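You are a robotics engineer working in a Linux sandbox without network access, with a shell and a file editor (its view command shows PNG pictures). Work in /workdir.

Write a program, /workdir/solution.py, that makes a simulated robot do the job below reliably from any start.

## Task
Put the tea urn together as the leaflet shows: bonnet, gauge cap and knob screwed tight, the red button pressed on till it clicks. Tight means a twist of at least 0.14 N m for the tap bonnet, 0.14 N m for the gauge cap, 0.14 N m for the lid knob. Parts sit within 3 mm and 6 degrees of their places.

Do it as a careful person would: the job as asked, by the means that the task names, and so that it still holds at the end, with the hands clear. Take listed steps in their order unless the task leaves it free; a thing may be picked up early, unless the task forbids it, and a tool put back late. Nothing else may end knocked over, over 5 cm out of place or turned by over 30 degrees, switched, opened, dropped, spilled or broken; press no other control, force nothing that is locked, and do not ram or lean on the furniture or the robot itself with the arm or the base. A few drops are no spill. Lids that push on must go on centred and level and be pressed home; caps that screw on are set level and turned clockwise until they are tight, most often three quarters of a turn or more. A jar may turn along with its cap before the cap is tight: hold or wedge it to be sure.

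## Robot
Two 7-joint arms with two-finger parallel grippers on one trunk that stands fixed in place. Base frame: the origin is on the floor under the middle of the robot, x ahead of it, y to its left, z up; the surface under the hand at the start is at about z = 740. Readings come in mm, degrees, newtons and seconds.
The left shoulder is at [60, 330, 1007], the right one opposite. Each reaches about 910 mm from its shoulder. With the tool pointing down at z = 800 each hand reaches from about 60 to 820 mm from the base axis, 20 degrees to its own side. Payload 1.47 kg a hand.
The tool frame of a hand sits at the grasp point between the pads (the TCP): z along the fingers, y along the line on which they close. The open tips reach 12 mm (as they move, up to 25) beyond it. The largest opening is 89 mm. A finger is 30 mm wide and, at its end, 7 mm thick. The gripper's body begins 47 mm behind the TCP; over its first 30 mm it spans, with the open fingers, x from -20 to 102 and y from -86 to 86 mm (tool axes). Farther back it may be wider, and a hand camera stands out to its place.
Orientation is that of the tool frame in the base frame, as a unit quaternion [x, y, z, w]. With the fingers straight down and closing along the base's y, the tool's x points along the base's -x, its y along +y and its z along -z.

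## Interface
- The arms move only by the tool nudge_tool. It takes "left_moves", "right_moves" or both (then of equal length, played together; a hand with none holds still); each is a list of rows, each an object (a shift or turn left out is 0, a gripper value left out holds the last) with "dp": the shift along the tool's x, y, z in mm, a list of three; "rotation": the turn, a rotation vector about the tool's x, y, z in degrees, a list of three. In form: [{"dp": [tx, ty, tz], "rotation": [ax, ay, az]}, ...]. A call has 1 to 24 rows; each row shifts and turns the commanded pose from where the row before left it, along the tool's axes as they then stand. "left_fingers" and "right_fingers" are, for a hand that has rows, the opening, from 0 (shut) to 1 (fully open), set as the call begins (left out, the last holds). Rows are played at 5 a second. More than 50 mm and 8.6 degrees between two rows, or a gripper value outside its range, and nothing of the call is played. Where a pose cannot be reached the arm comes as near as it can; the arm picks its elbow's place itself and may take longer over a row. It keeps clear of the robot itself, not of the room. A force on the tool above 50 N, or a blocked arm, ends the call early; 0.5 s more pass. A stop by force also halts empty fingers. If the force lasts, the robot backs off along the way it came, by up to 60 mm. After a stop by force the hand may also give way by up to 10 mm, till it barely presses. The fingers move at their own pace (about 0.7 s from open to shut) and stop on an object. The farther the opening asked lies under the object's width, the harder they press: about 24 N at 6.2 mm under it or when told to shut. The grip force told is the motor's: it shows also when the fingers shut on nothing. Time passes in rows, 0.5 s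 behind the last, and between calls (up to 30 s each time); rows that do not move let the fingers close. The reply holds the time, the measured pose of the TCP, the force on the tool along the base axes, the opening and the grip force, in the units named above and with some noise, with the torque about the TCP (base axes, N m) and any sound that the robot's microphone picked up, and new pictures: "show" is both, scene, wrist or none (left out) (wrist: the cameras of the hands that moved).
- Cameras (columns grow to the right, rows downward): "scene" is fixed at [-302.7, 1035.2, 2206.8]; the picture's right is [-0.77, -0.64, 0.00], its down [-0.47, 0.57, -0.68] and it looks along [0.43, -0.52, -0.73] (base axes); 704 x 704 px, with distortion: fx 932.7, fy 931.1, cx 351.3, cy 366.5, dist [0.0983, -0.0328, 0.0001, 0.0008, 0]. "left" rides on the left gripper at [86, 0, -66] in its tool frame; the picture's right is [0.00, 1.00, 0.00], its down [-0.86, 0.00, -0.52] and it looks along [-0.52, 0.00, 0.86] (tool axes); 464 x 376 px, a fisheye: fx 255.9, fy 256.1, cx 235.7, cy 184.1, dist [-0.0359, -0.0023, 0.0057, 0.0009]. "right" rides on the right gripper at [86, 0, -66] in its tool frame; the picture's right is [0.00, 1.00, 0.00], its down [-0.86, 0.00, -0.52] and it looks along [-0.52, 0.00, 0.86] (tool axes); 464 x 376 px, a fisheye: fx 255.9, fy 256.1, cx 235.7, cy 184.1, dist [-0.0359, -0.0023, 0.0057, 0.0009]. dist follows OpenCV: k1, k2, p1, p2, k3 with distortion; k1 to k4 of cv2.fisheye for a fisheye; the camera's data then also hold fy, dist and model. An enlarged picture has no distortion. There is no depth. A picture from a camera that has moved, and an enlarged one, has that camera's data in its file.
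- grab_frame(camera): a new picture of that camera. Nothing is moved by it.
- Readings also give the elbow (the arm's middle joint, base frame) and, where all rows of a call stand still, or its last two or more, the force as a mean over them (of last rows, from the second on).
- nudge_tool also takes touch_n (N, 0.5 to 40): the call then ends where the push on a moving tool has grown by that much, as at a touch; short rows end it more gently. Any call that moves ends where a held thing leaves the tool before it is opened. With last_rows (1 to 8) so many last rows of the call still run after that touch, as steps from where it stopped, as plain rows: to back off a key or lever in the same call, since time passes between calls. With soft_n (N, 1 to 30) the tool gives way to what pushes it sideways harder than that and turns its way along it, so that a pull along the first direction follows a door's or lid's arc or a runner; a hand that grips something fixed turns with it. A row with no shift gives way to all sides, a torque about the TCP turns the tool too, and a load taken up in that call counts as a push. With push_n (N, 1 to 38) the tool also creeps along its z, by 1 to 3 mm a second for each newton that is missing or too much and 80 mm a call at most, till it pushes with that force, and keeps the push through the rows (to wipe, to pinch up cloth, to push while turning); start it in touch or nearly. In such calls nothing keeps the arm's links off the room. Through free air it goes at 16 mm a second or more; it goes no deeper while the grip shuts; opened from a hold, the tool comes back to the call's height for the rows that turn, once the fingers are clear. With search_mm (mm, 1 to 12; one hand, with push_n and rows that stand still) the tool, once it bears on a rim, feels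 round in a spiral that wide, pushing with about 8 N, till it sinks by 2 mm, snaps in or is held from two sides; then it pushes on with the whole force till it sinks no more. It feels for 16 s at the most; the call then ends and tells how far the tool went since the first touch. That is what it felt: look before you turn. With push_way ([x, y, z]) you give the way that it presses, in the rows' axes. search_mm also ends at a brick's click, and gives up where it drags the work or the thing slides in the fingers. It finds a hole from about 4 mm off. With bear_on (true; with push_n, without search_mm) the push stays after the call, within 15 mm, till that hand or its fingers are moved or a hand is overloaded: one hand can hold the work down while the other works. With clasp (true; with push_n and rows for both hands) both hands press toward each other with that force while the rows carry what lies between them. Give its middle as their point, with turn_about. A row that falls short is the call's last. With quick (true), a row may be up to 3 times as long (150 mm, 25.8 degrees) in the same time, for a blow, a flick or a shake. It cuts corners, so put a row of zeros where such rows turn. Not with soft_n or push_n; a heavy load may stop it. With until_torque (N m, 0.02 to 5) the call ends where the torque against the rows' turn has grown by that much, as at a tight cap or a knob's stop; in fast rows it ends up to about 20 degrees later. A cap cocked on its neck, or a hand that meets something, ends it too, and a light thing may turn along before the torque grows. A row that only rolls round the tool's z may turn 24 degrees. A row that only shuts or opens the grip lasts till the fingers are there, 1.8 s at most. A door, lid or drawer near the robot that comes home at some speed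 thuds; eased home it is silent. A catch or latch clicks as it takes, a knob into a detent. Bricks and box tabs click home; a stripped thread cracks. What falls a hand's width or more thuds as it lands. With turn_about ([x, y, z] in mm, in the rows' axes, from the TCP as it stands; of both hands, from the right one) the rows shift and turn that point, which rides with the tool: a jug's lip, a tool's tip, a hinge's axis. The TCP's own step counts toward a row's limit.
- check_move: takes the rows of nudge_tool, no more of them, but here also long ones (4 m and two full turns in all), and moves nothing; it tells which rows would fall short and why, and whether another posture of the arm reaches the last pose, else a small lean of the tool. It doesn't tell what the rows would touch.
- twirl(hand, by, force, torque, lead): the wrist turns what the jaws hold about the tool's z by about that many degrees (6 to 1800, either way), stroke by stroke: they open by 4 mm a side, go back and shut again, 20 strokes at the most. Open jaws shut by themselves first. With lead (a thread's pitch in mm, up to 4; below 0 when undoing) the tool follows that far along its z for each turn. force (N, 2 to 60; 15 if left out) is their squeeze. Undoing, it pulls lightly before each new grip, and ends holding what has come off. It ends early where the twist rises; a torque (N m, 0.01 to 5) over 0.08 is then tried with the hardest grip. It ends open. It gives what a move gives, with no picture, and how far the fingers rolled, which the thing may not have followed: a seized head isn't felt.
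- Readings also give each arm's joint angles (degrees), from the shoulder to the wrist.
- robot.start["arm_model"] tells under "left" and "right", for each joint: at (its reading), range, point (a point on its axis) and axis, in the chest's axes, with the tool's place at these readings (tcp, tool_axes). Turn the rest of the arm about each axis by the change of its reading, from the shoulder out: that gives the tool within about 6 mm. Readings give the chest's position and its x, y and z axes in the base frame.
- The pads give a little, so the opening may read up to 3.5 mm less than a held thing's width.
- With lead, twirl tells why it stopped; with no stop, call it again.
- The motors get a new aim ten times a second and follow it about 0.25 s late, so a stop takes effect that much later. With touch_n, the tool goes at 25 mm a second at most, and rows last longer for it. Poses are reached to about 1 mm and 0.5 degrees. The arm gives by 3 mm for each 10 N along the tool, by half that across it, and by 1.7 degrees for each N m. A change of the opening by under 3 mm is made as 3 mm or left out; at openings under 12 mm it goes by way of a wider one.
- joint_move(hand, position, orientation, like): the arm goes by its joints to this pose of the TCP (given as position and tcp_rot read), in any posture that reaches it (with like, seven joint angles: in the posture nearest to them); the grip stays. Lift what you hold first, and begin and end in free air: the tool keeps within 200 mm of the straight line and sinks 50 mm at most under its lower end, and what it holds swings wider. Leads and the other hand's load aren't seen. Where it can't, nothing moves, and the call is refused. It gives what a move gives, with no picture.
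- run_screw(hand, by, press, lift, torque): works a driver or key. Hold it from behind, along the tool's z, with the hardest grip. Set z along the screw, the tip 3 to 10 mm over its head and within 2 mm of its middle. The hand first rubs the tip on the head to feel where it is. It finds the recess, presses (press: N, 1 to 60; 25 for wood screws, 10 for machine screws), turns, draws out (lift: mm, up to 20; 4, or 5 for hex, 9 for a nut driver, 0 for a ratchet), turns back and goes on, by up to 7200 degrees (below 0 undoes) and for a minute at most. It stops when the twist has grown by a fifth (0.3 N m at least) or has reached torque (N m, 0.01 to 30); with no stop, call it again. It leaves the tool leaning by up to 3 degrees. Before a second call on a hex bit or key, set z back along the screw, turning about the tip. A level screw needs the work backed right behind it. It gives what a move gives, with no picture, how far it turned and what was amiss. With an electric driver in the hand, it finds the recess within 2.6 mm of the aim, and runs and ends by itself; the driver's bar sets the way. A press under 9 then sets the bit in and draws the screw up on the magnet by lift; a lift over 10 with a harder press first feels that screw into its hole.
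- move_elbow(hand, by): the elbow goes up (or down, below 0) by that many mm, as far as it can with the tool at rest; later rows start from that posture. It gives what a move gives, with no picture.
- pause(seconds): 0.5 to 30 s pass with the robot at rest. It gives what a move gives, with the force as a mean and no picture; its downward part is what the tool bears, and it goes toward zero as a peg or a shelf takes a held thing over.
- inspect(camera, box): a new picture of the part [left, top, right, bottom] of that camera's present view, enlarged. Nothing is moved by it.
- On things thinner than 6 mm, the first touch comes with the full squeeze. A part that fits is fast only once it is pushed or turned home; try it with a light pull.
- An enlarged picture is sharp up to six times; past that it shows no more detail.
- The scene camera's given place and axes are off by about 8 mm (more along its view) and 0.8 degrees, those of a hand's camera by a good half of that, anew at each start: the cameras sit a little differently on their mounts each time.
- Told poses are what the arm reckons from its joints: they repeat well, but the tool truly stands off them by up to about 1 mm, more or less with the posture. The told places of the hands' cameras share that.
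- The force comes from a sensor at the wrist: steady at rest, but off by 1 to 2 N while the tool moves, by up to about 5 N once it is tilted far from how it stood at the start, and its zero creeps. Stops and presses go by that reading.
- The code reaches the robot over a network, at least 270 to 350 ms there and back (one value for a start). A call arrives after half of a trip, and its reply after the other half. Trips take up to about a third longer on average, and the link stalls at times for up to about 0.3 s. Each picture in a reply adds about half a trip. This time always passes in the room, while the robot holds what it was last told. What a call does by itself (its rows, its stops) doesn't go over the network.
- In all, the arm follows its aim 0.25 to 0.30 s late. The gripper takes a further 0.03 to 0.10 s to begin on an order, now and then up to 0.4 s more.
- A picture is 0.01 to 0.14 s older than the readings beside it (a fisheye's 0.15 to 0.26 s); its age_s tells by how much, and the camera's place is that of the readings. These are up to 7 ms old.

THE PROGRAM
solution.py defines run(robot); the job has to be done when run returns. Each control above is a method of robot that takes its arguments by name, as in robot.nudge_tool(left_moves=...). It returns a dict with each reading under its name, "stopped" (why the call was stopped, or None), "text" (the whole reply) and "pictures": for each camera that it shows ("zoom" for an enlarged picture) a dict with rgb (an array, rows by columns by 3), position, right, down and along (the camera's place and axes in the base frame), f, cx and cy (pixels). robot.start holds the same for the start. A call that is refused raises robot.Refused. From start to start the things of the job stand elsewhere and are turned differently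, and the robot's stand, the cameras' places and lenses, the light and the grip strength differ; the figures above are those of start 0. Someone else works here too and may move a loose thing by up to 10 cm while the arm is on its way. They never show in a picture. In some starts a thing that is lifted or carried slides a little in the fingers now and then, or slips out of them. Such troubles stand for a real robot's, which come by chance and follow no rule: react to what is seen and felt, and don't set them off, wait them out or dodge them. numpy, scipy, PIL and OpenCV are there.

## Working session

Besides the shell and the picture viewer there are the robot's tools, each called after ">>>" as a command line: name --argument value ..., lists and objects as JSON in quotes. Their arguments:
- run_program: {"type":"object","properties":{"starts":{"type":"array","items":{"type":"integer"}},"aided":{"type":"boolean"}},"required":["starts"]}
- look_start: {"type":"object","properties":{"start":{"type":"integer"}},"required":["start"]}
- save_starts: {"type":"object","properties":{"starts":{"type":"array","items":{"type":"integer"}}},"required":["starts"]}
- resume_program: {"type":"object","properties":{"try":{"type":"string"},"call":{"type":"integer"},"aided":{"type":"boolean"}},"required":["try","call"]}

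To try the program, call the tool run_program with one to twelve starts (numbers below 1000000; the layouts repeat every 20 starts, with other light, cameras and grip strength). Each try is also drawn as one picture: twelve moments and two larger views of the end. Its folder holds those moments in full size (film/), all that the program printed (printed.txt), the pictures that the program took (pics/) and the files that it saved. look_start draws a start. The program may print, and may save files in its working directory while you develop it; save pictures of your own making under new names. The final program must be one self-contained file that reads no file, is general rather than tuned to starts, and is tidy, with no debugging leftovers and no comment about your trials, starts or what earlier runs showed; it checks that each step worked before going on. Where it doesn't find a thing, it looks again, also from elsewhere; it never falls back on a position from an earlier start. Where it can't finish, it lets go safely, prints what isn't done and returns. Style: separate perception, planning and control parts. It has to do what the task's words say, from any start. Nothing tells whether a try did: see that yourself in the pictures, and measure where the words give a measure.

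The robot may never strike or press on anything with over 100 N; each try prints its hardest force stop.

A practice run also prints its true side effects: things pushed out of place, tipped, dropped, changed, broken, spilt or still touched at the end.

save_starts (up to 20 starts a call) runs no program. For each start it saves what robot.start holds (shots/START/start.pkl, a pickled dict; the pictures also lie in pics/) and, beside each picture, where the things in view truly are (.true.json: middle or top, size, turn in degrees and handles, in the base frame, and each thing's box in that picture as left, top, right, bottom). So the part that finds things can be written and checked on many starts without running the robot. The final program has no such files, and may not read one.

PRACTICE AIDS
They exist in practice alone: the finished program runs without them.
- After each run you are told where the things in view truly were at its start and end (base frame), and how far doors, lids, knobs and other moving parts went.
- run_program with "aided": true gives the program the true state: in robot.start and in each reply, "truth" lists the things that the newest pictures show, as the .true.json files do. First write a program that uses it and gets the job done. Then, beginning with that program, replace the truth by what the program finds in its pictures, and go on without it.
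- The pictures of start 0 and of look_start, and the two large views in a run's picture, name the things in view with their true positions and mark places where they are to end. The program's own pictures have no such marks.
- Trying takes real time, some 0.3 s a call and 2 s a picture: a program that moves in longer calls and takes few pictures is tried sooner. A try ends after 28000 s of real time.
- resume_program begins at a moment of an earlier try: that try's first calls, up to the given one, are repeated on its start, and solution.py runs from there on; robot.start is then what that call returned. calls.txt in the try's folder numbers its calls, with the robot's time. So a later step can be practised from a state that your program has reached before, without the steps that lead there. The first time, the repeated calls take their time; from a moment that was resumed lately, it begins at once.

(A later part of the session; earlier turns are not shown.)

```bash
cd /workdir && cat src/20_perception.py
```

```text
# ======================================================================================
# Perception: fitting the models' edges to pictures
# ======================================================================================

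def edge_field(image, floor):
    """The direction of the edge at each pixel, its angle doubled; about 1 long where the edge is clear."""
    dx, dy = (cv2.Sobel(image, cv2.CV_32F, *order, scale=1 / 8) for order in ((1, 0), (0, 1)))
    xx, yy, xy = ((a * b).sum(axis=2) for a, b in ((dx, dx), (dy, dy), (dx, dy)))
    return np.dstack([yy - xx, -2 * xy]) / (xx + yy + floor ** 2)[..., None]


def doubled(directions):
    """Directions in a plane, in the form in which an edge field holds them."""
    x, y = unit(directions).T
    return np.stack([x * x - y * y, 2 * x * y], axis=1)


class View:
    """One picture with its camera."""

    def __init__(self, picture, tool, mount, blockers=()):
        self.rgb = picture["rgb"]
        self.fisheye = picture.get("model") == "fisheye"
        self.focal = np.array([picture["f"], picture.get("fy", picture["f"])])
        self.centre = np.array([picture["cx"], picture["cy"]])
        self.bend = picture.get("dist")
        self.told = shift(*apply(tool, CAMERA_PLACE))
        self.told[:3, :3] = Rotation.from_matrix(np.stack([picture[k] for k in ("right", "down", "along")], 1)).as_matrix()
        self.pose = self.told @ mount
        self.blockers = list(blockers)
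        self.grain = 1.0 if self.fisheye else 1.6
        self.image = cv2.GaussianBlur(np.sqrt(self.rgb.astype(np.float32) * 255), (0, 0), 0.75 * self.grain)
        steps = np.linalg.norm(self.image[:, 1:] - self.image[:, :-1], axis=2)
        self.noise = max(float(np.percentile(steps, 35)), 0.3)

    def pixels(self, points):
        """Where points given in the camera's frame show."""
        if self.fisheye:
            off = np.hypot(points[..., 0], points[..., 1]) + 1e-9
            angle = np.arctan2(off, points[..., 2])
            flat = points[..., :2] * (angle * np.polyval([*self.bend[::-1], 1], angle ** 2) / off)[..., None]
        else:
            flat = points[..., :2] / np.maximum(points[..., 2:], 1.0)
        return flat * self.focal + self.centre

    def project(self, points):
        return self.pixels(apply(inverse(self.pose), points))

    def inside(self, pixels, margin=3):
        height, width = self.rgb.shape[:2]
        within = (pixels > margin).all(-1) & (pixels < (width - 1 - margin, height - 1 - margin)).all(-1)
        return within & (np.linalg.norm(pixels - self.centre, axis=-1) < 250) if self.fisheye else within

    def tint(self):
        """Each pixel's brightness, redness and blueness, counted from those of the blue table."""
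        red, green, blue = cv2.split(np.log(cv2.GaussianBlur(self.rgb.astype(np.float32), (0, 0), 1.0) + 4))
        tint = np.dstack([green, red - green, blue - green])
        return tint - np.median(tint[abs(blue - red - np.percentile(blue - red, 88)) < 0.08], axis=0)

    def clear(self):
        """One for the pixels in which no blocker shows, else zero."""
        mask = np.ones(self.rgb.shape[:2], np.float32)
        for shape, pose in self.blockers:
            for solid in shape.solids:
                points = apply(inverse(self.pose) @ pose, solid.skin(15))
                points = points[unit(points)[:, 2] > 0.3]
                if len(points):
                    cv2.fillConvexPoly(mask, cv2.convexHull(self.pixels(points).astype(np.int32)), 0)
        return cv2.erode(mask, np.ones((5, 5), np.uint8))

    def edge_points(self, shape, pose):
        """The shape's edge points, in its own frame, that this view should show."""
        eye = apply(inverse(pose), place_of(self.pose))
        rows = shape.outline(eye)
        rows = rows[self.inside(self.project(apply(pose, rows[:, :3])))]
        for blocker, where in [(shape, pose), *self.blockers]:
            back = inverse(where)
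            rows = rows[~blocker.hides(apply(back @ pose, rows[:, :3]), apply(back, place_of(self.pose)))]
        return rows

    def nearest_edges(self, pixels, normals, reach):
        """How far along each normal the best edge lies, and how far it stands out of the noise."""
        offsets = np.arange(-reach - 1, reach + 1.01, 0.5) * self.grain
        spots = (pixels[:, None] + normals[:, None] * offsets[:, None]).astype(np.float32)
        along = np.stack([-normals[:, 1], normals[:, 0]], 1)[:, None].astype(np.float32) * self.grain
        profile = sum(cv2.remap(self.image, spots + k * along, None, cv2.INTER_CUBIC, borderMode=cv2.BORDER_REPLICATE)
                      for k in (-1, 0, 1)) / 3
        slope = np.linalg.norm(profile[:, 2:] - profile[:, :-2], axis=2) / self.grain
        before, here, after, offsets = slope[:, :-2], slope[:, 1:-1], slope[:, 2:], offsets[2:-2]
        merit = here * (here >= after) * (here > before) * np.exp(-0.5 * (offsets / (0.6 * reach * self.grain)) ** 2)
        best = np.arange(len(pixels)), merit.argmax(axis=1)
        fine = 0.25 * (before[best] - after[best]) / np.minimum(before[best] - 2 * here[best] + after[best], -1e-6)
        found = merit[best] > 0
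        return (offsets[best[1]] / self.grain + fine) * found, here[best] * found / self.noise


@dataclass
class Fit:
    values: np.ndarray
    doubt: np.ndarray
    support: float


def fit_edges(sightings, model, spread, values, reaches):
    """Finds the values for which the shapes' edges lie on the edges in the pictures.

    Sightings are pairs of view and shape. model(values) sets the views' poses, if it has a say in
    them, and gives each shape's pose. The values are expected within their spread around zero.
    """
    def project(trial, ahead=0.0):
        return [view.project(apply(pose, rows[:, :3] + ahead * rows[:, 3:])) / view.grain
                for (view, _), pose, rows in zip(sightings, model(trial), edges)]

    for reach in reaches:
        edges = [view.edge_points(shape, pose) for (view, shape), pose in zip(sightings, model(values))]
        if sum(map(len, edges)) < 12:
            return Fit(values, spread, 0.0)
        pixels = project(values)
        normals = [unit(ahead - here)[:, ::-1] * (1, -1) for here, ahead in zip(pixels, project(values, 0.1))]
        found = [view.nearest_edges(here * view.grain, normal, reach)
                 for (view, _), here, normal in zip(sightings, pixels, normals) if len(here)]
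        offsets, strengths = (np.concatenate(column) for column in zip(*found))
        pixels, normals = np.vstack(pixels), np.vstack(normals)
        slopes = np.stack([((np.vstack(project(values + step)) - pixels) * normals).sum(1) / 0.01
                           for step in 0.01 * np.eye(len(values))], axis=1)
        trust = np.clip(strengths / 3 - 0.6, 0, 1)
        step = np.zeros(len(values))
        for _ in range(6):
            misses = offsets - slopes @ step
            weights = trust / (1 + (misses / (0.25 * reach)) ** 2) ** 2
            normal_matrix = slopes.T @ (slopes * weights[:, None]) + np.diag(spread ** -2)
            step = np.linalg.solve(normal_matrix, slopes.T @ (weights * offsets) - values / spread ** 2)
        values = values + step
    model(values)
    return Fit(values, np.sqrt(np.diag(np.linalg.inv(normal_matrix))), float(np.mean(trust * (abs(misses) < 0.9))))


def scan(view, shape, model, spread):
    """Of a grid of values, the ones at which most of the shape's edges run along edges in the picture."""
    pose = model(0 * spread)
    rows = view.edge_points(shape, pose)
    if len(rows) < 12:
        return 0 * spread
    pixels = view.project(apply(pose, rows[:, :3]))
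    ways = doubled(view.project(apply(pose, rows[:, :3] + 0.1 * rows[:, 3:])) - pixels)
    slopes = np.stack([view.project(apply(model(values), rows[:, :3])) - pixels for values in np.diag(spread)])
    sweeps = np.sqrt((slopes ** 2).sum(axis=2).mean(axis=1))
    step = 1.5 * view.grain
    while np.prod(2 * (3 * sweeps // step) + 1) > 9000:
        step *= 1.1
    grid = np.array(list(itertools.product(*(np.arange(-(3 * sweep // step), 3 * sweep // step + 1) * step / sweep
                                             for sweep in sweeps))))
    spots = (pixels + np.tensordot(grid, slopes, 1)).astype(np.float32)
    edges = cv2.GaussianBlur(edge_field(view.image, 3 * view.noise), (0, 0), step / 2)
    scores = (cv2.remap(edges, spots, None, cv2.INTER_LINEAR) * ways).sum(axis=2).mean(axis=1)
    return grid[np.argmax(scores / max(scores.max(), 1e-3) - 0.02 * (grid ** 2).sum(axis=1))] * spread


def refine(views, shape, pose, spread, pivot=(0, 0, 0)):
    """Fits a shape's pose and tells the share of its edges that show.

    The spread tells how far it may shift along its own axes and turn about them, at the pivot.
    """
    free = np.flatnonzero(spread)
    spread = np.array(spread, float)[free]

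    def moved(values):
        return pose @ about(pivot, nudge(np.eye(6)[free].T @ values))

    fit = fit_edges([(view, shape) for view in views], lambda values: [moved(values)] * len(views), spread,
                    scan(views[0], shape, moved, spread), (6, 4, 3, 2, 1.5))
    return moved(fit.values), fit.support


# Brightness, redness and blueness of surfaces, counted from the table's.
PALETTE = {"table": (0, 0, 0), "grey": (0.1, 0.2, -0.18), "black": (-0.6, 0.18, -0.15),
           "red": (-0.5, 1.1, -0.2), "blue": (-0.3, -0.3, 0.3), "green": (0, 0, -0.9)}


def likeness(tint, colour):
    """How sure it is that a tint is of this colour rather than of another one."""
    odds = {name: np.exp(-np.linalg.norm((tint - values) * (0.4, 1, 1), axis=-1) / 0.05) for name, values in PALETTE.items()}
    return odds[colour] / sum(odds.values())


class Chart:
    """Several views, laid onto level planes over a patch of the table."""

    def __init__(self, views, low, high, step):
        self.views, self.step = views, step
        self.x, self.y = (np.arange(low[i], high[i], 4 * step)[:, None] + step * np.arange(4) for i in range(2))
        self.nodes = np.meshgrid(self.x.mean(axis=1), self.y.mean(axis=1))
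        self.x, self.y = self.x.ravel(), self.y.ravel()
        self.clears, self.tints = [view.clear() for view in views], [view.tint() for view in views]
        self.planes = {}

    def laid(self, layers, height):
        """For each view, its layer on the plane at this height, and how well it sees each spot."""
        nodes = np.dstack([*self.nodes, np.full_like(self.nodes[0], TABLE + height)])
        for view, layer, clear in zip(self.views, layers, self.clears):
            pixels = view.project(nodes)
            near = view.inside(pixels, 6) * np.minimum(1, 450 / np.linalg.norm(nodes - place_of(view.pose), axis=2)) ** 3
            pixels, near = (cv2.resize(coarse.astype(np.float32), None, fx=4, fy=4) for coarse in (pixels, near))
            flat, seen = (cv2.remap(image, pixels, None, cv2.INTER_LINEAR) for image in (layer, clear))
            yield flat, (seen * near)[..., None]

    def edges(self, height):
        if height not in self.planes:
            total, count = 0.0, 0.15
            for view, (flat, weight) in zip(self.views, self.laid([view.image for view in self.views], height)):
                total, count = total + weight * edge_field(flat, 4 * view.noise), count + weight
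            self.planes[height] = total / count
        return self.planes[height]

    def mean(self, layers, height):
        laid = list(self.laid(layers, height))
        return sum(flat.reshape(*weight.shape[:2], -1) * weight for flat, weight in laid) / (sum(weight for _, weight in laid) + 0.02)

    @cached_property
    def bare(self):
        """Where at least one view shows the table itself."""
        return np.any([(np.linalg.norm(flat[..., 1:], axis=2) < 0.1) & (weight[..., 0] > 0.1)
                       for flat, weight in self.laid(self.tints, 0)], axis=0)

    def footprints(self, things, margin):
        """Where these things stand, with a margin round each."""
        mask = np.zeros(self.bare.shape, np.uint8)
        for shape, pose in things:
            cells = (apply(pose, shape.skin(15))[:, :2] - (self.x[0], self.y[0])) / self.step
            outline = cv2.convexHull(cells.astype(np.int32))
            cv2.polylines(cv2.fillConvexPoly(mask, outline, 1), [outline], True, 1, int(2 * margin / self.step))
        return mask > 0

    def ground(self, covered):
        covered = covered.astype(np.uint8)
        outside, inside = (cv2.distanceTransform(mask, cv2.DIST_L2, 3) for mask in (1 - covered, covered))
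        return Ground(np.minimum(outside - inside, 1000) * self.step, (self.x[0], self.y[0]), self.step)

    def unknown(self, things):
        """The ground that something other than these things covers, and the ground that is not on the table."""
        bare = cv2.morphologyEx(self.bare.astype(np.uint8), cv2.MORPH_OPEN, np.ones((15, 15), np.uint8))
        table = cv2.fillConvexPoly(0 * bare, cv2.convexHull(cv2.findNonZero(bare)), 1)
        covered = ((table > bare) & ~self.footprints(things, 25)).astype(np.uint8)
        return self.ground(cv2.morphologyEx(covered, cv2.MORPH_OPEN, np.ones((21, 21), np.uint8))), self.ground(1 - table)

    def gather(self, layer, offsets, weights):
        """For each spot, the weighted sum of the layer at these offsets from it."""
        cells = np.round(offsets[:, :2] / self.step).astype(int)
        half = abs(cells).max()
        kernel = np.zeros((2 * half + 1, 2 * half + 1), np.float32)
        np.add.at(kernel, tuple((cells + half).T[::-1]), weights)
        return cv2.filter2D(layer.astype(np.float32), -1, kernel, borderType=cv2.BORDER_CONSTANT)

    def match(self, shape, yaw=0.0):
        """For each spot, how well the shape's level edges would fit if it stood there."""
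        rows = shape.outline(500 * UP)
        rows = rows[(abs(rows[:, 5]) < 0.1) & ~shape.hides(rows[:, :3], 500 * UP)]
        places, ways = apply(turn(z=yaw), rows[:, :3]), doubled(apply(turn(z=yaw), rows[:, 3:])[:, :2])
        heights = np.round(places[:, 2])
        return sum(self.gather(self.edges(height)[..., i], places[heights == height], ways[heights == height, i])
                   for height in np.unique(heights) for i in range(2)) / len(rows)

    def spot(self, row, column):
        return shift(self.x[column], self.y[row], TABLE)

    def peaks(self, scores, count):
        """Rows and columns of the highest local peaks."""
        peaks = np.argwhere(scores >= cv2.dilate(scores, np.ones((15, 15), np.uint8)))
        return peaks[np.argsort(-scores[tuple(peaks.T)])[:count]]


def find_rim(views, low, high, step):
    """Where the urn stands, roughly, and how well its rim fits there."""
    chart = Chart(views, low, high, step)
    scores = chart.match(RIM)
    return chart.spot(*chart.peaks(scores, 1)[0]), float(scores.max())


def rate_spots(chart, part):
    """For each spot, how well the part would fit there, and at which yaw."""
    yaws = np.arange(0, 180 if part.oblong else 90 if part.stands else 1, 6)
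    matches = np.stack([chart.match(part.sign, yaw) for yaw in yaws])
    around = circle(np.hypot(*part.sign.skin()[:, :2].T).max() + 9, 0)
    scores = matches.max(axis=0) * np.minimum(1, 0.25 + chart.gather(chart.bare, around, 1 / len(around)))
    if part.colour:
        tint = cv2.GaussianBlur(chart.mean(chart.tints, 0.7 * part.height), (0, 0), 0.3 * part.radius / chart.step)
        scores *= 0.25 + 0.75 * likeness(tint, part.colour)
    elif part.sign.size < 20:   # too small for its edges alone: it also has to be a speck on the bare table
        specks = [(np.linalg.norm(tint[..., 1:], axis=2) > 0.07).astype(np.float32) for tint in chart.tints]
        speck = cv2.GaussianBlur(chart.mean(specks, part.height / 2), (0, 0), 0.4 * part.radius / chart.step)
        scores = np.sqrt(np.maximum(scores, 0) * speck) * (1 - chart.gather(speck, 1.15 * around, 1 / len(around))) ** 2
    return scores.astype(np.float32), yaws[matches.argmax(axis=0)]


def share_out(chart, ratings):
    """Gives each part one of the likely spots, each spot once. Tells the pose of its sign and its score."""
    spots, reach = [], int(12 / chart.step)
    for peak in itertools.chain(*zip(*(chart.peaks(scores, 8) for scores, _ in ratings.values()))):
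        if all(norm(peak - spot) > 2 * reach for spot in spots):
            spots.append(peak)

    def best_near(scores, spot):
        low = np.maximum(spot - reach, 0)
        window = scores[low[0]:spot[0] + reach + 1, low[1]:spot[1] + reach + 1]
        return tuple(low + np.unravel_index(window.argmax(), window.shape))

    merits = np.array([[scores[best_near(scores, spot)] for spot in spots] for scores, _ in ratings.values()])
    for index, choice in zip(*linear_sum_assignment(-merits ** 2)):
        part, (scores, yaws) = list(ratings.items())[index]
        cell = best_near(scores, spots[choice])
        yield part, chart.spot(*cell) @ turn(z=yaws[cell]), scores[cell]


def find_parts(chart, parts, known, misses):
    """The poses of those parts that show, the large ones being looked for first.

    Known things cover their ground. Misses are pairs of a part and a place where it turned out not to be.
    """
    found, known = {}, list(known)
    for large, least in (True, 0.35), (False, 0.2):
        ratings = {part: rate_spots(chart, part) for part in parts if (part.sign.size > 40) == large}
        for part, (scores, _) in ratings.items():
            scores[chart.footprints(known, 8)] = 0
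            scores[chart.footprints([(SPRING, pose) for missed, pose in misses if missed is part], 8)] *= 0.6
        for part, pose, score in share_out(chart, ratings) if ratings else ():
            log('spot', part.name, '%.2f' % score, place_of(pose)[:2])
            if score > least:
                found[part] = pose @ shift(z=part.stands)
                known.append((part.sign, pose))
    return found


def calibrate(views, urn):
    """How a camera sits on its mount, and where the urn stands, from views of the urn from all sides."""
    def model(values):
        for view in views:
            view.pose = view.told @ nudge(values[:6])
        return [urn @ nudge([*values[6:8], 0, 0, 0, values[8]])] * len(views)

    spread = np.array([6, 6, 6, 0.6, 0.6, 0.6, 20, 20, 2])
    model(0 * spread)
    misses = [place_of(inverse(urn) @ find_rim([view], place_of(urn) - 140, place_of(urn) + 140, 2.0)[0])[:2] for view in views]
    slopes = [np.hstack([-(inverse(urn) @ view.told)[:2, :3], np.zeros((2, 3)), np.eye(2, 3)]) for view in views]
    first = np.linalg.lstsq(np.vstack(slopes), np.concatenate(misses), rcond=0.05)[0]
    fit = fit_edges([(view, URN) for view in views], model, spread, first, (14, 12, 10, 8, 6, 4, 3, 2, 1.5, 1.5))
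    return nudge(fit.values[:6]), model(fit.values)[0], fit.support


def find_in_hand(view, part, expected, tool):
    """The pose of a held part, which may have slid or swivelled between the pads; None if it doesn't show."""
    pads = apply(inverse(expected) @ tool, (0, 0, 15))
    swivel = 1.0 * (part.oblong or abs(pads[1]) > 10)
    as_taken, support = refine([view], part.shape, expected, (1.5, 0.3, 0.3, 0.7, 1, swivel), pads)
    slid, more = refine([view], part.shape, expected, (3, 0, 3, 0, 5, 0), pads)
    slid, more = refine([view], part.shape, slid, (1.0, 0.3, 1.0, 0.7, 2, swivel), pads)
    log('   inhand', part.name, '%.2f %.2f' % (support, more), place_of(inverse(expected) @ slid), rotation_of(inverse(expected) @ slid))
    if max(support, more) < 0.25:
        return None
    return slid if more > support + 0.12 else as_taken
```

```bash
cd /workdir && cat src/30_planning.py
```

```text
# ======================================================================================
# Planning: postures, clearance and grasps
# ======================================================================================

SAFE = 22.0   # a grasp that costs more than this is near the end of the arm's reach or near other things


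class Arm:
    """The kinematics of one arm, always with the elbow straight up."""

    def __init__(self, start, side):
        model = start["arm_model"][side]
        chest = shift(*start["chest position"])
        chest[:3, :3] = np.array(start["chest axes"], float).T
        self.sign = 1 if side == "left" else -1
        self.home, self.limits = np.array(model["at"]), np.array(model["range"])
        self.points, self.axes = apply(chest, model["point"]), unit(np.array(model["axis"]) @ chest[:3, :3].T)
        self.tool = shift(*apply(chest, model["tcp"]))
        self.tool[:3, :3] = Rotation.from_matrix(chest[:3, :3] @ np.array(model["tool_axes"]).T).as_matrix()
        self.shoulder = self.points[0]

    def forward(self, joints):
        """The tool's pose, and a point on each joint's axis with that axis."""
        turns = Rotation.from_rotvec(self.axes * np.radians(joints - self.home)[:, None]).as_matrix()
        chain, points, axes = np.eye(4), np.empty((7, 3)), np.empty((7, 3))
        for i, (point, axis, link) in enumerate(zip(self.points, self.axes, turns)):
            points[i], axes[i] = chain[:3, :3] @ point + chain[:3, 3], chain[:3, :3] @ axis
            chain[:3, 3] += chain[:3, :3] @ (point - link @ point)
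            chain[:3, :3] = chain[:3, :3] @ link
        return chain @ self.tool, points, axes

    def bearing(self, point):
        return math.degrees(math.atan2(point[1] - self.shoulder[1], point[0] - self.shoulder[0]))

    def solve(self, pose, margin=4.0):
        """Joint angles for this pose of the tool, or None where it is out of reach or near a limit."""
        free = [0, 1, 3, 4, 5, 6]
        joints = np.array([-self.sign * self.bearing(place_of(pose)), 5, 0, 95, 0, 85, 0.0])
        tool, _, axes = self.forward(joints)
        joints[6] = math.degrees(math.atan2(np.cross(tool[:3, 0], pose[:3, 0]) @ axes[6], tool[:3, 0] @ pose[:3, 0]))
        for _ in range(25):
            tool, points, axes = self.forward(joints)
            miss = np.r_[(pose - tool)[:3, 3] / 300, cv2.Rodrigues(pose[:3, :3] @ tool[:3, :3].T)[0].ravel()]
            if norm(miss) < 1e-3:
                joints[6] = wrap(joints[6])
                spare = np.minimum(joints - self.limits[:, 0], self.limits[:, 1] - joints)
                return joints if spare.min() > margin and joints[3] > 24 + margin else None
            slopes = np.vstack([np.cross(axes, tool[:3, 3] - points).T / 300, axes.T])[:, free]
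            step = np.degrees(np.linalg.solve(slopes.T @ slopes + 1e-3 * np.eye(6), slopes.T @ miss))
            joints[free] += step * min(1.0, 30 / abs(step).max())
        return None

    def forearm(self, joints):
        """Middles of balls that cover the arm from the elbow to the gripper. The wrist sits in a fork on its outer side."""
        tool, points, axes = self.forward(joints)
        wrist, fork = points[5], 55 * self.sign * axes[5]
        back = axes[4] * np.sign(axes[4] @ (points[3] - wrist))
        corners = [points[3], wrist + 290 * back, wrist + 210 * back, wrist + 130 * back, wrist + 60 * back + fork,
                   wrist + fork, wrist - 0.15 * fork, *apply(tool, [(0, 0, -285), (0, 0, -215)])]
        return np.vstack([np.linspace(first, last, 3) for first, last in zip(corners, corners[1:])])

    def strain(self, joints):
        """Grows as the arm comes near full stretch or the end of a joint's range, or folds onto its shoulder."""
        spare = np.minimum(joints - self.limits[:, 0], self.limits[:, 1] - joints)
        folded = joints[3] > 162 and abs(joints[4]) > 70
        return float(np.sum(np.maximum(0, 1 - spare / 30) ** 2) * 10 + max(0.0, 55 - joints[3]) / 2
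                     + abs(joints[4]) / 15 + 40 * folded)


@dataclass
class Room:
    """What is known to stand where."""
    stand: list                                 # shapes and poses of the robot's own fixed parts
    urn: np.ndarray = None
    holder: np.ndarray = None
    loose: dict = field(default_factory=dict)   # part: pose
    fitted: list = field(default_factory=list)
    clutter: Ground = None                      # things that are no part of the job
    brink: Ground = None                        # the table's edges

    def site(self, part):
        return self.urn @ shift(*part.site)

    def ceiling(self):
        """Above this height the air is free everywhere."""
        return TABLE + 25 + max([270] + [part.site[2] + part.height for part in self.fitted])

    def fixed(self):
        """Shapes and poses of the urn, of the parts in it, and of the tube's holder."""
        things = [(URN, self.urn), (HOLDER, self.holder), *((part.shape, self.site(part)) for part in self.fitted)]
        return [(shape, pose) for shape, pose in things if pose is not None]

    def things(self, but=None):
        return self.fixed() + [(part.shape, pose) for part, pose in self.loose.items() if part is not but]

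    def around(self, point, but=None):
        """The things that may hide this point from a hand's camera."""
        return [(shape, pose) for shape, pose in self.things(but) if norm((place_of(pose) - point)[:2]) < shape.size + 80]

    def crowding(self, points):
        """Grows as these points come near the clutter."""
        low = points[points[:, 2] < TABLE + 290]
        gaps = self.clutter.distance(low) + 0.22 * (low[:, 2] - TABLE)
        return (max(0.0, 45 - gaps.min(initial=45)) / 10) ** 2


def clearance(things, points, enough):
    """How far these points stay from the things; it tells no more than enough."""
    for shape, pose in things:
        near = points[np.linalg.norm(points - pose[:3, 3], axis=1) < shape.size + enough]
        if len(near):
            enough = min(enough, shape.distance(apply(inverse(pose), near)).min())
    return enough


def leeway(arm, room, joints, points, but):
    """How far the forearm and these points of the hand stay from all known things."""
    things = room.things(but)
    return min(clearance(things + room.stand, points, 30.0), clearance(things, arm.forearm(joints), 80.0) - 50)


@dataclass
class Plan:
    """How one hand takes a part and where it lets it go."""
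    side: str
    in_part: np.ndarray
    grasp: np.ndarray
    release: np.ndarray
    risk: float              # the cost of taking the part
    cost: float
    spot: np.ndarray = None  # where the part is set down on the table, if it can't go to its site at once


def grasp_in_part(part, grip, pitch):
    """The tool's pose in the part's frame. A leaning hand holds it nearer the pads' lower corner."""
    pad = np.clip(pitch / 2.5, -12, 12)
    height = part.floor + (PAD_HALF_WIDTH - 2 - abs(pad)) * math.sin(math.radians(abs(pitch)))
    return shift(*grip, height) @ attitude(0, pitch) @ shift(-pad, 0, -tip_reach(part.width))


def opening_for(part):
    return min(FULL_OPENING, part.width + 20)


def look_height(part):
    """How far above its grasp the hand stops to look at a part."""
    return part.height - part.floor + 22 + 0.6 * part.radius


def hover_pose(part, tool):
    """Where the hand holds a part to look at it and its gates, given the tool's pose with the part at its site."""
    away = unit(-tool[:3, 0] * (1, 1, 0))
    return shift(*(part.hover + part.aside * away)) @ tool


def pose_cost(arm, room, tools, skin, part, margin):
    """The cost of the hand's way through these poses, the lowest first, or None if it can't be done."""
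    postures = [arm.solve(tool, 8.0) for tool in (tools[0], *tools[-2:])]
    if any(joints is None or abs(postures[0][6] - joints[6]) > 90 for joints in postures):
        return None
    points = np.vstack([apply(tool, skin) for tool in tools])
    clear = leeway(arm, room, postures[0], points, part)
    if clear < margin:
        return None
    crowding = room.crowding(points) + room.crowding(arm.forearm(postures[0]) - 50 * UP)
    return max(map(arm.strain, postures)) + 60 / clear + abs(postures[0][6]) / 60 + crowding


def cheapest(arm, room, part, in_part, ways, skin, margin):
    """Cost and first pose of the best of these ways from which the hand can also rise with the part."""
    costs = [(pose_cost(arm, room, tools, skin, part, margin), tools) for tools in ways]
    body = np.vstack([skin, apply(inverse(in_part), part.skin)])
    for cost, tools in sorted((pair for pair in costs if pair[0] is not None), key=lambda pair: pair[0]):
        if way_up(arm, room, tools[-1], body, part):
            return cost, tools[0]
    return None, None


def plan_release(arm, room, part, in_part):
    """The best pose of the tool with the part at its site."""
    skin = hand_shape(part.width + 8).skin(12)
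    if part.oblong:
        yaws = [0]
    elif part.site[:2] == TAP:
        yaws = [arm.sign * yaw for yaw in (10, 25, 40)]
    else:
        yaws = range(0, 360, 20)
    tools = [room.site(part) @ turn(z=yaw) @ in_part for yaw in yaws]
    ways = [[*(shift(z=rise) @ tool for rise in np.linspace(part.drop, part.over - part.site[2], 3)), hover_pose(part, tool)]
            for tool in tools]
    return cheapest(arm, room, part, in_part, ways, skin[skin[:, 2] < -20], 0.5)


def plan_pick(arm, room, part, in_part, pose, step=15):
    """The best pose of the tool on the part where it stands at this pose."""
    skin = hand_shape(opening_for(part)).skin(12)
    tools = [pose @ turn(z=yaw) @ in_part for yaw in range(0, 360, 180 if part.oblong else step)]
    ways = [[shift(z=rise) @ tool for rise in np.linspace(0, look_height(part) + 5, 3)] for tool in tools]
    return cheapest(arm, room, part, in_part, ways, skin, 4.0)


def grasps(arms, part, pose, pitches):
    """Each hand that is near enough, with each way of holding the part and the cost of choosing these."""
    for (side, arm), pitch, grip in itertools.product(arms.items(), pitches, part.grips):
        beyond = -arm.sign * pose[1, 3]
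        if beyond < 230 and norm(place_of(pose) - arm.shoulder) < 950:
            yield side, grasp_in_part(part, grip, pitch), abs(pitch) / (1.5 if part.thread else 3) + max(0.0, beyond) / 15


def plan_direct(arms, room, part, pose):
    """Ways to bring a part from this pose to its site, the best first."""
    plans = []
    for side, in_part, cost in grasps(arms, part, pose, part.pitches):
        risk, grasp = plan_pick(arms[side], room, part, in_part, pose)
        more, release = (None, None) if grasp is None else plan_release(arms[side], room, part, in_part)
        if release is not None:
            plans.append(Plan(side, in_part, grasp, release, risk, risk + cost + more))
    return sorted(plans, key=lambda plan: plan.cost)


def free_spots(room, part):
    """Poses on the open table at which a part could be set down, the handiest first."""
    places = np.array(list(itertools.product(range(280, 700, 20), range(-480, 481, 20), [TABLE])))
    places = places[np.minimum(room.clutter.distance(places) - 25, room.brink.distance(places)) > part.radius + 15]
    things = room.things(part) + [(URN, room.urn @ shift(z=-200))]
    gaps = [shape.distance(apply(inverse(pose), places + height * UP)) for shape, pose in things for height in (3, 40)]
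    spare = np.minimum(np.min(gaps, axis=0) - part.radius, 90)
    order = np.argsort(0.15 * abs(places[:, 1]) + 0.15 * abs(places[:, 0] - 450) - spare)
    chosen = []
    for place in places[order][spare[order] > 15]:
        if len(chosen) < 14 and all(norm(place - other) > 50 for other in chosen):
            chosen.append(place)
    return [shift(*place) @ turn(z=yaw) for place in chosen for yaw in (range(0, 180, 30) if part.oblong else (0,))]


def plan_relay(arms, room, part):
    """Ways to set a part down where a hand can take it well, the best first."""
    pose, picks, plans = room.loose[part], [], []
    for side, in_part, cost in grasps(arms, part, pose, (0, 12, 24, 36, -12, -24, -36)):
        risk, grasp = plan_pick(arms[side], room, part, in_part, pose, 10)
        if grasp is not None:
            picks.append(Plan(side, in_part, grasp, None, risk, risk + cost))
    for spot in free_spots(room, part) if picks else ():
        if not any(plan.risk < SAFE for plan in plan_direct(arms, room, part, spot)):
            continue
        for pick in picks:
            more, release = plan_pick(arms[pick.side], room, part, pick.in_part, spot)
            if release is not None and more < SAFE:
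                plans.append(replace(pick, release=release, spot=spot, cost=pick.cost + more))
        if plans:
            break
    return sorted(plans, key=lambda plan: plan.cost)


def plan_part(arms, room, part):
    """Ways to go on with a part, the best first. One that is awkward to take is first set down elsewhere."""
    plans = plan_direct(arms, room, part, room.loose[part])
    if not part.stands and not any(plan.risk < SAFE for plan in plans):
        relays = plan_relay(arms, room, part)
        plans = sorted(plans + relays, key=lambda plan: plan.risk + (8 if plan.spot is not None else 0))
    return plans


def plan_stroke(arm, room, part, tool, axis):
    """The angles, from this pose, between which the hand can turn about a part that it screws on."""
    skin = hand_shape(part.width + 10).skin(12)
    skin = skin[skin[:, 2] < -20]

    def limit(step):
        angle, joints = 0, arm.solve(tool, 1.0)
        while joints is not None and abs(angle) < 330:
            pose = about(axis, turn(z=angle + step)) @ tool
            ahead = arm.solve(pose, 12.0)
            if ahead is None or abs(ahead - joints).max() > 20:
                break
            if leeway(arm, room, ahead, apply(shift(z=-part.thread) @ pose, skin), part) < 3:
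                break
            angle, joints = angle + step, ahead
        return angle

    return limit(5), limit(-5)


def foot_pose(facing, point, height, fulcrum=None):
    """A part's pose with its foot at this height over a point: upright, or on the line to a fulcrum."""
    pose = shift(*point[:2], TABLE + height) @ turn(z=facing)
    if fulcrum is None:
        return pose
    lean = turn(*np.degrees(np.cross(UP, unit(fulcrum - point))))
    return about(point, lean) @ pose


def descent(first, last, marks):
    """Heights on the way down: in short steps near the marks, where a touch is likely."""
    heights = [first]
    while heights[-1] > last:
        near = any(-3 < heights[-1] - mark < 8 for mark in marks)
        heights.append(max(last, heights[-1] - (1.0 if near else 4.0)))
    return heights


# Where to try when a part comes down on an edge. Pictures are least sure along x, the way to the camera.
PECKS = [(0, 0), (-1, 0), (1, 0), (-0.5, -0.9), (0.5, 0.9), (-0.5, 0.9), (0.5, -0.9), (-2, 0), (2, 0),
         (1.5, 0.9), (-1.5, -0.9), (1.5, -0.9), (-1.5, 0.9), (0, 1.8), (0, -1.8)]


def way_up(arm, room, pose, body, but=None):
    """Poses from this one to above the ceiling: straight up, and sideways where the arm's reach ends."""
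    way = [pose]
    need = room.ceiling() - apply(pose, body)[:, 2].min()
    if need <= 0:
        return way
    if arm.solve(shift(z=need) @ pose, 1.0) is not None:
        return [pose, shift(z=need) @ pose]
    rises = np.diff(spaced(0, need, 30))
    for rise in rises:
        choices = []
        for aside in 0, 15, 30, 50:
            for row in circle(aside, rise, step=aside / 2)[:, :3] if aside else [rise * UP]:
                trial = shift(*row) @ way[-1]
                joints = arm.solve(trial, 1.0)
                if joints is not None:
                    points = np.vstack([apply(blend(way[-1], trial, share), body) for share in (0.5, 1)])
                    choices.append((leeway(arm, room, joints, points, but) - room.crowding(points), trial))
            if choices and max(clear for clear, _ in choices) > 8:
                break
        else:
            return None
        way.append(max(choices, key=lambda choice: choice[0] + arm.solve(choice[1], 1.0)[3] / 2)[1])
    return way


def way_across(arm, room, first, last, body, depth=0):
    """Joint moves between two poses above the ceiling, with stops where one move would stray."""
    start, end = arm.solve(first, 1.0), arm.solve(last, 1.0)
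    if start is not None and end is not None and depth < 2:
        poses = [arm.forward(joints)[0] for joints in np.linspace(start, end, 9)]
        sag = room.ceiling() - min(apply(pose, body)[:, 2].min() for pose in poses)
        if sag > 10 or norm((poses[4] - blend(first, last, 0.5))[:3, 3]) > 120:
            halfway = way_up(arm, room, poses[4], body)
            if halfway:
                return (way_across(arm, room, first, halfway[-1], body, depth + 1)
                        + way_across(arm, room, halfway[-1], last, body, depth + 1))
    return [(last, end)]


def plan_route(arm, room, here, goal, body):
    """The way to a goal: poses up to the free air, joint moves across it, and poses down again."""
    up, down = way_up(arm, room, here, body), way_up(arm, room, goal, body)
    if up is None or down is None or arm.solve(goal, 1.0) is None:
        return None
    across = way_across(arm, room, up[-1], down[-1], body) if mismatch(up[-1], down[-1]) > 0.1 else []
    return up[1:], across, down[-2::-1]


def within_reach(arm, pose):
    """This pose, drawn towards the shoulder as far as the arm needs it to be."""
    inward = unit((arm.shoulder - place_of(pose)) * (1, 1, 0))
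    trials = (shift(*(way * inward)) @ pose for way in range(0, 200, 15))
    return next((trial for trial in trials if arm.solve(trial) is not None), None)
```

```bash
cd /workdir && cat src/40_control.py src/45_grip.py
```

```text
# ======================================================================================
# Control: one hand with its camera
# ======================================================================================

class Trouble(Exception):
    """A step did not work out; the text says what was seen or felt."""


class Hand:
    """Moves one arm and keeps its latest readings."""

    def __init__(self, robot, side):
        self.robot, self.side, self.arm = robot, side, Arm(robot.start, side)
        self.sounds = []
        self.read(robot.start)
        self.aim = self.pose
        self.mount = np.eye(4)
        self.lens = View(robot.start["pictures"][side], self.pose, self.mount)
        self.camera = inverse(self.pose) @ self.lens.told

    def read(self, reply):
        def reading(name):
            return np.array(reply[f"{self.side}_{name}"], float)

        self.pose = shift(*reading("position"))
        self.pose[:3, :3] = Rotation.from_quat(reading("tcp_rot")).as_matrix()
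        self.force, self.moment, self.joints = reading("contact_force"), reading("moment"), reading("joint angles")
        self.gap, self.squeeze = float(reading("finger_gap")), float(reading("finger_force"))
        self.stopped = reply["stopped"]
        self.sounds += [line for line in reply["text"].splitlines() if line.startswith("heard")]

    def call(self, control, **arguments):
        try:
            return getattr(self.robot, control)(**arguments)
        except self.robot.Refused as refusal:
            raise Trouble(f"the robot refused {control}: {refusal}") from refusal

    def play(self, poses, opening=None, **options):
        """Goes through the poses, a row each. Tells whether something stopped it."""
        if opening is not None:
            options[f"{self.side}_fingers"] = float(np.clip(opening / FULL_OPENING, 0, 1))
        for first in range(0, len(poses), 24):
            path = [self.aim, *poses[first:first + 24]]
            steps = [inverse(before) @ after for before, after in zip(path, path[1:])]
            rows = [{"dp": place_of(step).tolist(), "rotation": rotation_of(step).tolist()} for step in steps]
            self.read(self.call("nudge_tool", **{f"{self.side}_moves": rows}, **options))
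            self.aim = path[-1]
            if self.stopped:
                between = [blend(*pair, share) for pair in zip(path, path[1:]) for share in np.linspace(0, 1, 11)]
                self.aim = min(between, key=lambda pose: mismatch(pose, self.pose))
            if mismatch(self.aim, self.pose) > 1.8 + 0.4 * norm(self.force):
                self.aim = self.pose
            if self.stopped:
                return True
        return False

    def glide(self, poses, opening=None, **options):
        """Goes through poses at which nothing should be in the way."""
        if self.play(poses, opening, **options):
            raise Trouble(f"the {self.side} hand was stopped: {self.stopped}")

    def move(self, target, step=45.0, opening=None):
        """Goes straight through free air."""
        for _ in range(3):
            self.glide(line(self.aim, target, step), opening)
            if mismatch(target, self.aim) < 0.1:
                return
        raise Trouble(f"the {self.side} hand can't reach its pose")

    def feel(self, target, force=3.0, step=1.0):
        """Creeps towards a pose. Tells whether it touched something on the way."""
        return self.play(line(self.aim, target, step), touch_n=force)

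    def swing(self, target, joints):
        self.read(self.call("joint_move", hand=self.side, position=place_of(target).tolist(), like=joints.tolist(),
                            orientation=Rotation.from_matrix(target[:3, :3]).as_quat().tolist()))
        self.aim = self.pose if self.stopped else target
        if self.stopped:
            raise Trouble(f"the {self.side} arm was stopped: {self.stopped}")

    def set_fingers(self, opening):
        self.play([self.aim], opening)

    def twist(self, axis):
        """The torque that works against a clockwise turn about the upright through this point."""
        return float((self.moment + np.cross((place_of(self.pose) - axis) / 1000, self.force))[2])

    def rest(self, seconds=0.5):
        self.read(self.call("pause", seconds=seconds))

    def frame(self):
        return self.view(self.call("grab_frame", camera=self.side), self.side)

    def close_up(self, points, margin=8):
        """An enlarged picture around these points."""
        pixels = self.lens.pixels(apply(inverse(self.pose @ self.camera @ self.mount), points))
        size = np.array(self.lens.rgb.shape[1::-1])
        low, high = np.clip(pixels.min(axis=0), 0, size), np.clip(pixels.max(axis=0), 0, size)
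        half = np.clip((high - low).max() / 2 + margin, 58, size.min() / 2 - 1)
        middle = np.clip((low + high) / 2, half, size - half)
        box = [float(value) for value in (*(middle - half), *(middle + half))]
        return self.view(self.call("inspect", camera=self.side, box=box), "zoom")

    def view(self, reply, name):
        if f"{self.side}_position" in reply:
            self.read(reply)
        return View(reply["pictures"][name], self.pose, self.mount, [(hand_shape(self.gap), self.pose)])

    def rise_to(self, height):
        if height > self.aim[2, 3] + 1:
            self.move(shift(z=height - self.aim[2, 3]) @ self.aim, 15)

    def travel(self, room, goal, load=None, opening=None):
        """Goes up, across at a safe height and down again to the goal."""
        route = plan_route(self.arm, room, self.aim, goal, self.body(load))
        if route is None:
            raise Trouble(f"the {self.side} hand has no free way")
        up, across, down = route
        for pose in up:
            self.move(pose)
        for pose, joints in across:
            self.swing(pose, joints)
        for pose in down:
            self.move(pose, opening=opening)
        if opening is not None and abs(self.gap - opening) > 3:
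            self.set_fingers(opening)

    def body(self, load=None):
        """Points all over the hand and what it holds, in the tool frame."""
        skin = hand_shape(self.gap).skin(20)
        return skin if load is None else np.vstack([skin, load])


class Grip:
    """A hand that holds a part, and what it can do with it."""

    def __init__(self, hand, part, held):
        self.hand, self.part, self.held = hand, part, held

    @property
    def pose(self):
        return self.hand.pose @ self.held

    @property
    def foot(self):
        return self.pose[2, 3] - TABLE

    @property
    def load(self):
        return apply(self.held, self.part.skin)

    @property
    def holds(self):
        return max(self.part.width - 4, 3.2) < self.hand.gap < self.part.width + 2.5 and self.hand.squeeze > 8

    def make_sure(self):
        if not self.holds:
            raise Trouble(f"the fingers don't hold the {self.part.name}: they stand at {self.hand.gap} mm")

    def tool_for(self, pose):
        return pose @ inverse(self.held)

    def let_go(self):
        self.hand.set_fingers(self.part.width + 8)

    def pass_gate(self, facing, point, rest, end, fulcrum=None):
        """Lowers the part past a point, towards the height of the end. Where it meets an edge, it tries beside it."""
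        hand, level, touches = self.hand, point[2] - TABLE, []
        for peck in PECKS:
            aim = point + apply(turn(z=facing), (*peck, 0))
            heights = descent(level + 3, end, (level, rest))
            path = [self.tool_for(foot_pose(facing, aim, height, fulcrum)) for height in heights]
            hand.play(line(hand.aim, path[0], 4) + path[1:], touch_n=3.0)
            log('   gate', level, peck, bool(hand.stopped), place_of(self.pose) - (0, 0, TABLE), hand.force)
            self.make_sure()
            touches.append(self.foot)
            if self.foot < level - min(4.0, (level - rest) / 2) or self.foot < min(max(touches) - 1.6, rest + 2):
                return aim
            hand.move(shift(z=max(level + 3 - self.foot, 2)) @ hand.aim)
        raise Trouble(f"the {self.part.name} meets something {min(touches):.0f} mm above the table")

    def lower(self, facing, points):
        """Lowers the part through all its gates, which lie at these points, until it rests."""
        part, last = self.part, None
        ends = [gate.level + 3 for gate in part.gates[1:]] + [part.rest - (0 if part.drop else 6)]
        for point, end in zip(points, ends):
            last = self.pass_gate(facing, point, part.rest, end, last if last is not None and last[2] - point[2] > 60 else None)

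    def slide(self, way):
        """Slides the part along the table until it meets its stop. Tells whether it did."""
        met = self.hand.feel(shift(*(way + 0.5 * UP)) @ self.hand.aim)
        log('   slid', met, place_of(self.pose), self.hand.force)
        self.hand.move(shift(*-unit(way)) @ self.hand.aim)
        return met

    def press(self, force):
        self.hand.feel(shift(z=-3 - force / 3) @ self.hand.aim, force, 0.5)
        log('   pressed', force, self.foot, self.hand.force, self.hand.sounds)
        self.hand.play([self.hand.pose])

    def is_fast(self):
        """Tries the part with a light pull."""
        start = self.hand.aim
        fast = self.hand.feel(shift(z=5) @ start, 4.0)
        log('   pull', fast, self.foot, self.hand.force)
        self.hand.feel(start, 4.0)
        return fast

    def snap_on(self):
        """Presses the part down, harder each time, until it is heard to click."""
        for force in 16, 22, 30:
            if any("snap" in sound or "click" in sound for sound in self.hand.sounds):
                return
            self.press(force)
        if not self.is_fast():
            raise Trouble(f"the {self.part.name} doesn't click on")


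class Screwing:
    """Turns a part that is held on its seat clockwise, stroke by stroke, until it is tight."""

    TIGHT = 0.24    # N m, with a margin over what is asked
    GIVE = 0.33     # mm by which the arm gives for each newton
    BEARING = 4.0   # N with which the hand bears on the part while that turns freely

    def __init__(self, grip, room):
        self.grip, self.hand, self.part = grip, grip.hand, grip.part
        self.axis, self.base = place_of(grip.pose), grip.hand.aim
        self.first, self.last = plan_stroke(self.hand.arm, room, self.part, self.base, self.axis)
        self.angle = self.sunk = self.turned = 0.0
        self.free_run = 360 * (self.part.thread - 1.3) / self.part.lead
        log('   window', self.first, self.last)

    def tool(self, angle, depth):
        return shift(z=-depth) @ about(self.axis, turn(z=angle)) @ self.base

    def go(self, angles, depth, **options):
        """Turns through these angles, following the thread down from this depth."""
        poses = [self.tool(angle, depth + self.part.lead * (self.start - angle) / 360) for angle in angles]
        stopped = self.hand.play(poses, **options)
        reached = min(spaced(self.angle, angles[-1], 0.5), key=lambda angle: mismatch(self.tool(angle, depth), self.hand.aim))
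        reached = reached if stopped else angles[-1]
        self.turned += self.angle - reached
        self.angle = reached
        return stopped

    def wring(self):
        """Turns on in small steps under the part's full push. Tells whether the twist came to be tight."""
        hand, depth = self.hand, self.GIVE * self.part.push
        for step in range(12):
            self.go([self.angle - 1.5, self.angle - 3], self.sunk + depth)
            twist, push = hand.twist(self.axis) - self.idle_twist, hand.force[2] - self.idle_push
            log('   step', self.angle, 'tw %.3f' % twist, hand.force, 'z %.1f' % self.grip.foot)
            if twist > self.TIGHT or (step > 2 and twist < 0.1) or self.angle < self.last - 8:
                return twist > self.TIGHT
            depth += np.clip(0.5 * self.GIVE * (self.part.push - push), -1, 0.4)
        return False

    def stroke(self):
        """Turns as far as the hand can. Tells whether the part is tight."""
        hand, height = self.hand, self.hand.pose[2, 3]
        self.start, self.idle_twist, self.idle_push = self.angle, hand.twist(self.axis), hand.force[2]
        for _ in range(4):
            spare = max(0.0, self.free_run - self.turned)
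            brisk = max(self.angle - spare, self.last) if tilt_of(self.base) > 175 else self.angle
            push = self.BEARING if spare > self.angle - self.last else self.part.push
            stopped = self.go([*spaced(self.angle, brisk, 18)[:-1], *spaced(brisk, self.last, 8.4)], self.sunk + self.GIVE * push,
                              until_torque=0.13, quick=bool(brisk < self.angle))
            log('   stroke', stopped, self.angle, self.turned, 'z %.1f' % (hand.pose[2, 3] - height), 'tw %.3f %.3f' % (self.idle_twist, hand.twist(self.axis)), hand.force)
            if (stopped or hand.twist(self.axis) - self.idle_twist > 0.1) and self.wring():
                hand.play([hand.pose])
                return True
            if self.angle < self.last + 5:
                break
        self.sunk = min(self.sunk + height - hand.pose[2, 3], self.part.thread)
        return False

    def regrip(self):
        """Lets go, turns back and takes hold again."""
        hand = self.hand
        hand.play([self.tool(self.angle, self.sunk)], self.part.width + 9)
        hand.glide([self.tool(angle, self.sunk) for angle in spaced(self.angle, self.first, 24)], quick=True)
        self.angle = self.first
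        hand.set_fingers(0)
        log('   regrip', hand.gap, 'sunk %.2f' % self.sunk, hand.force)
        self.grip.make_sure()

    def run(self):
        while not self.stroke():
            if self.turned > self.free_run + 1200:
                raise Trouble(f"the {self.part.name} doesn't get tight")
            self.regrip()
```

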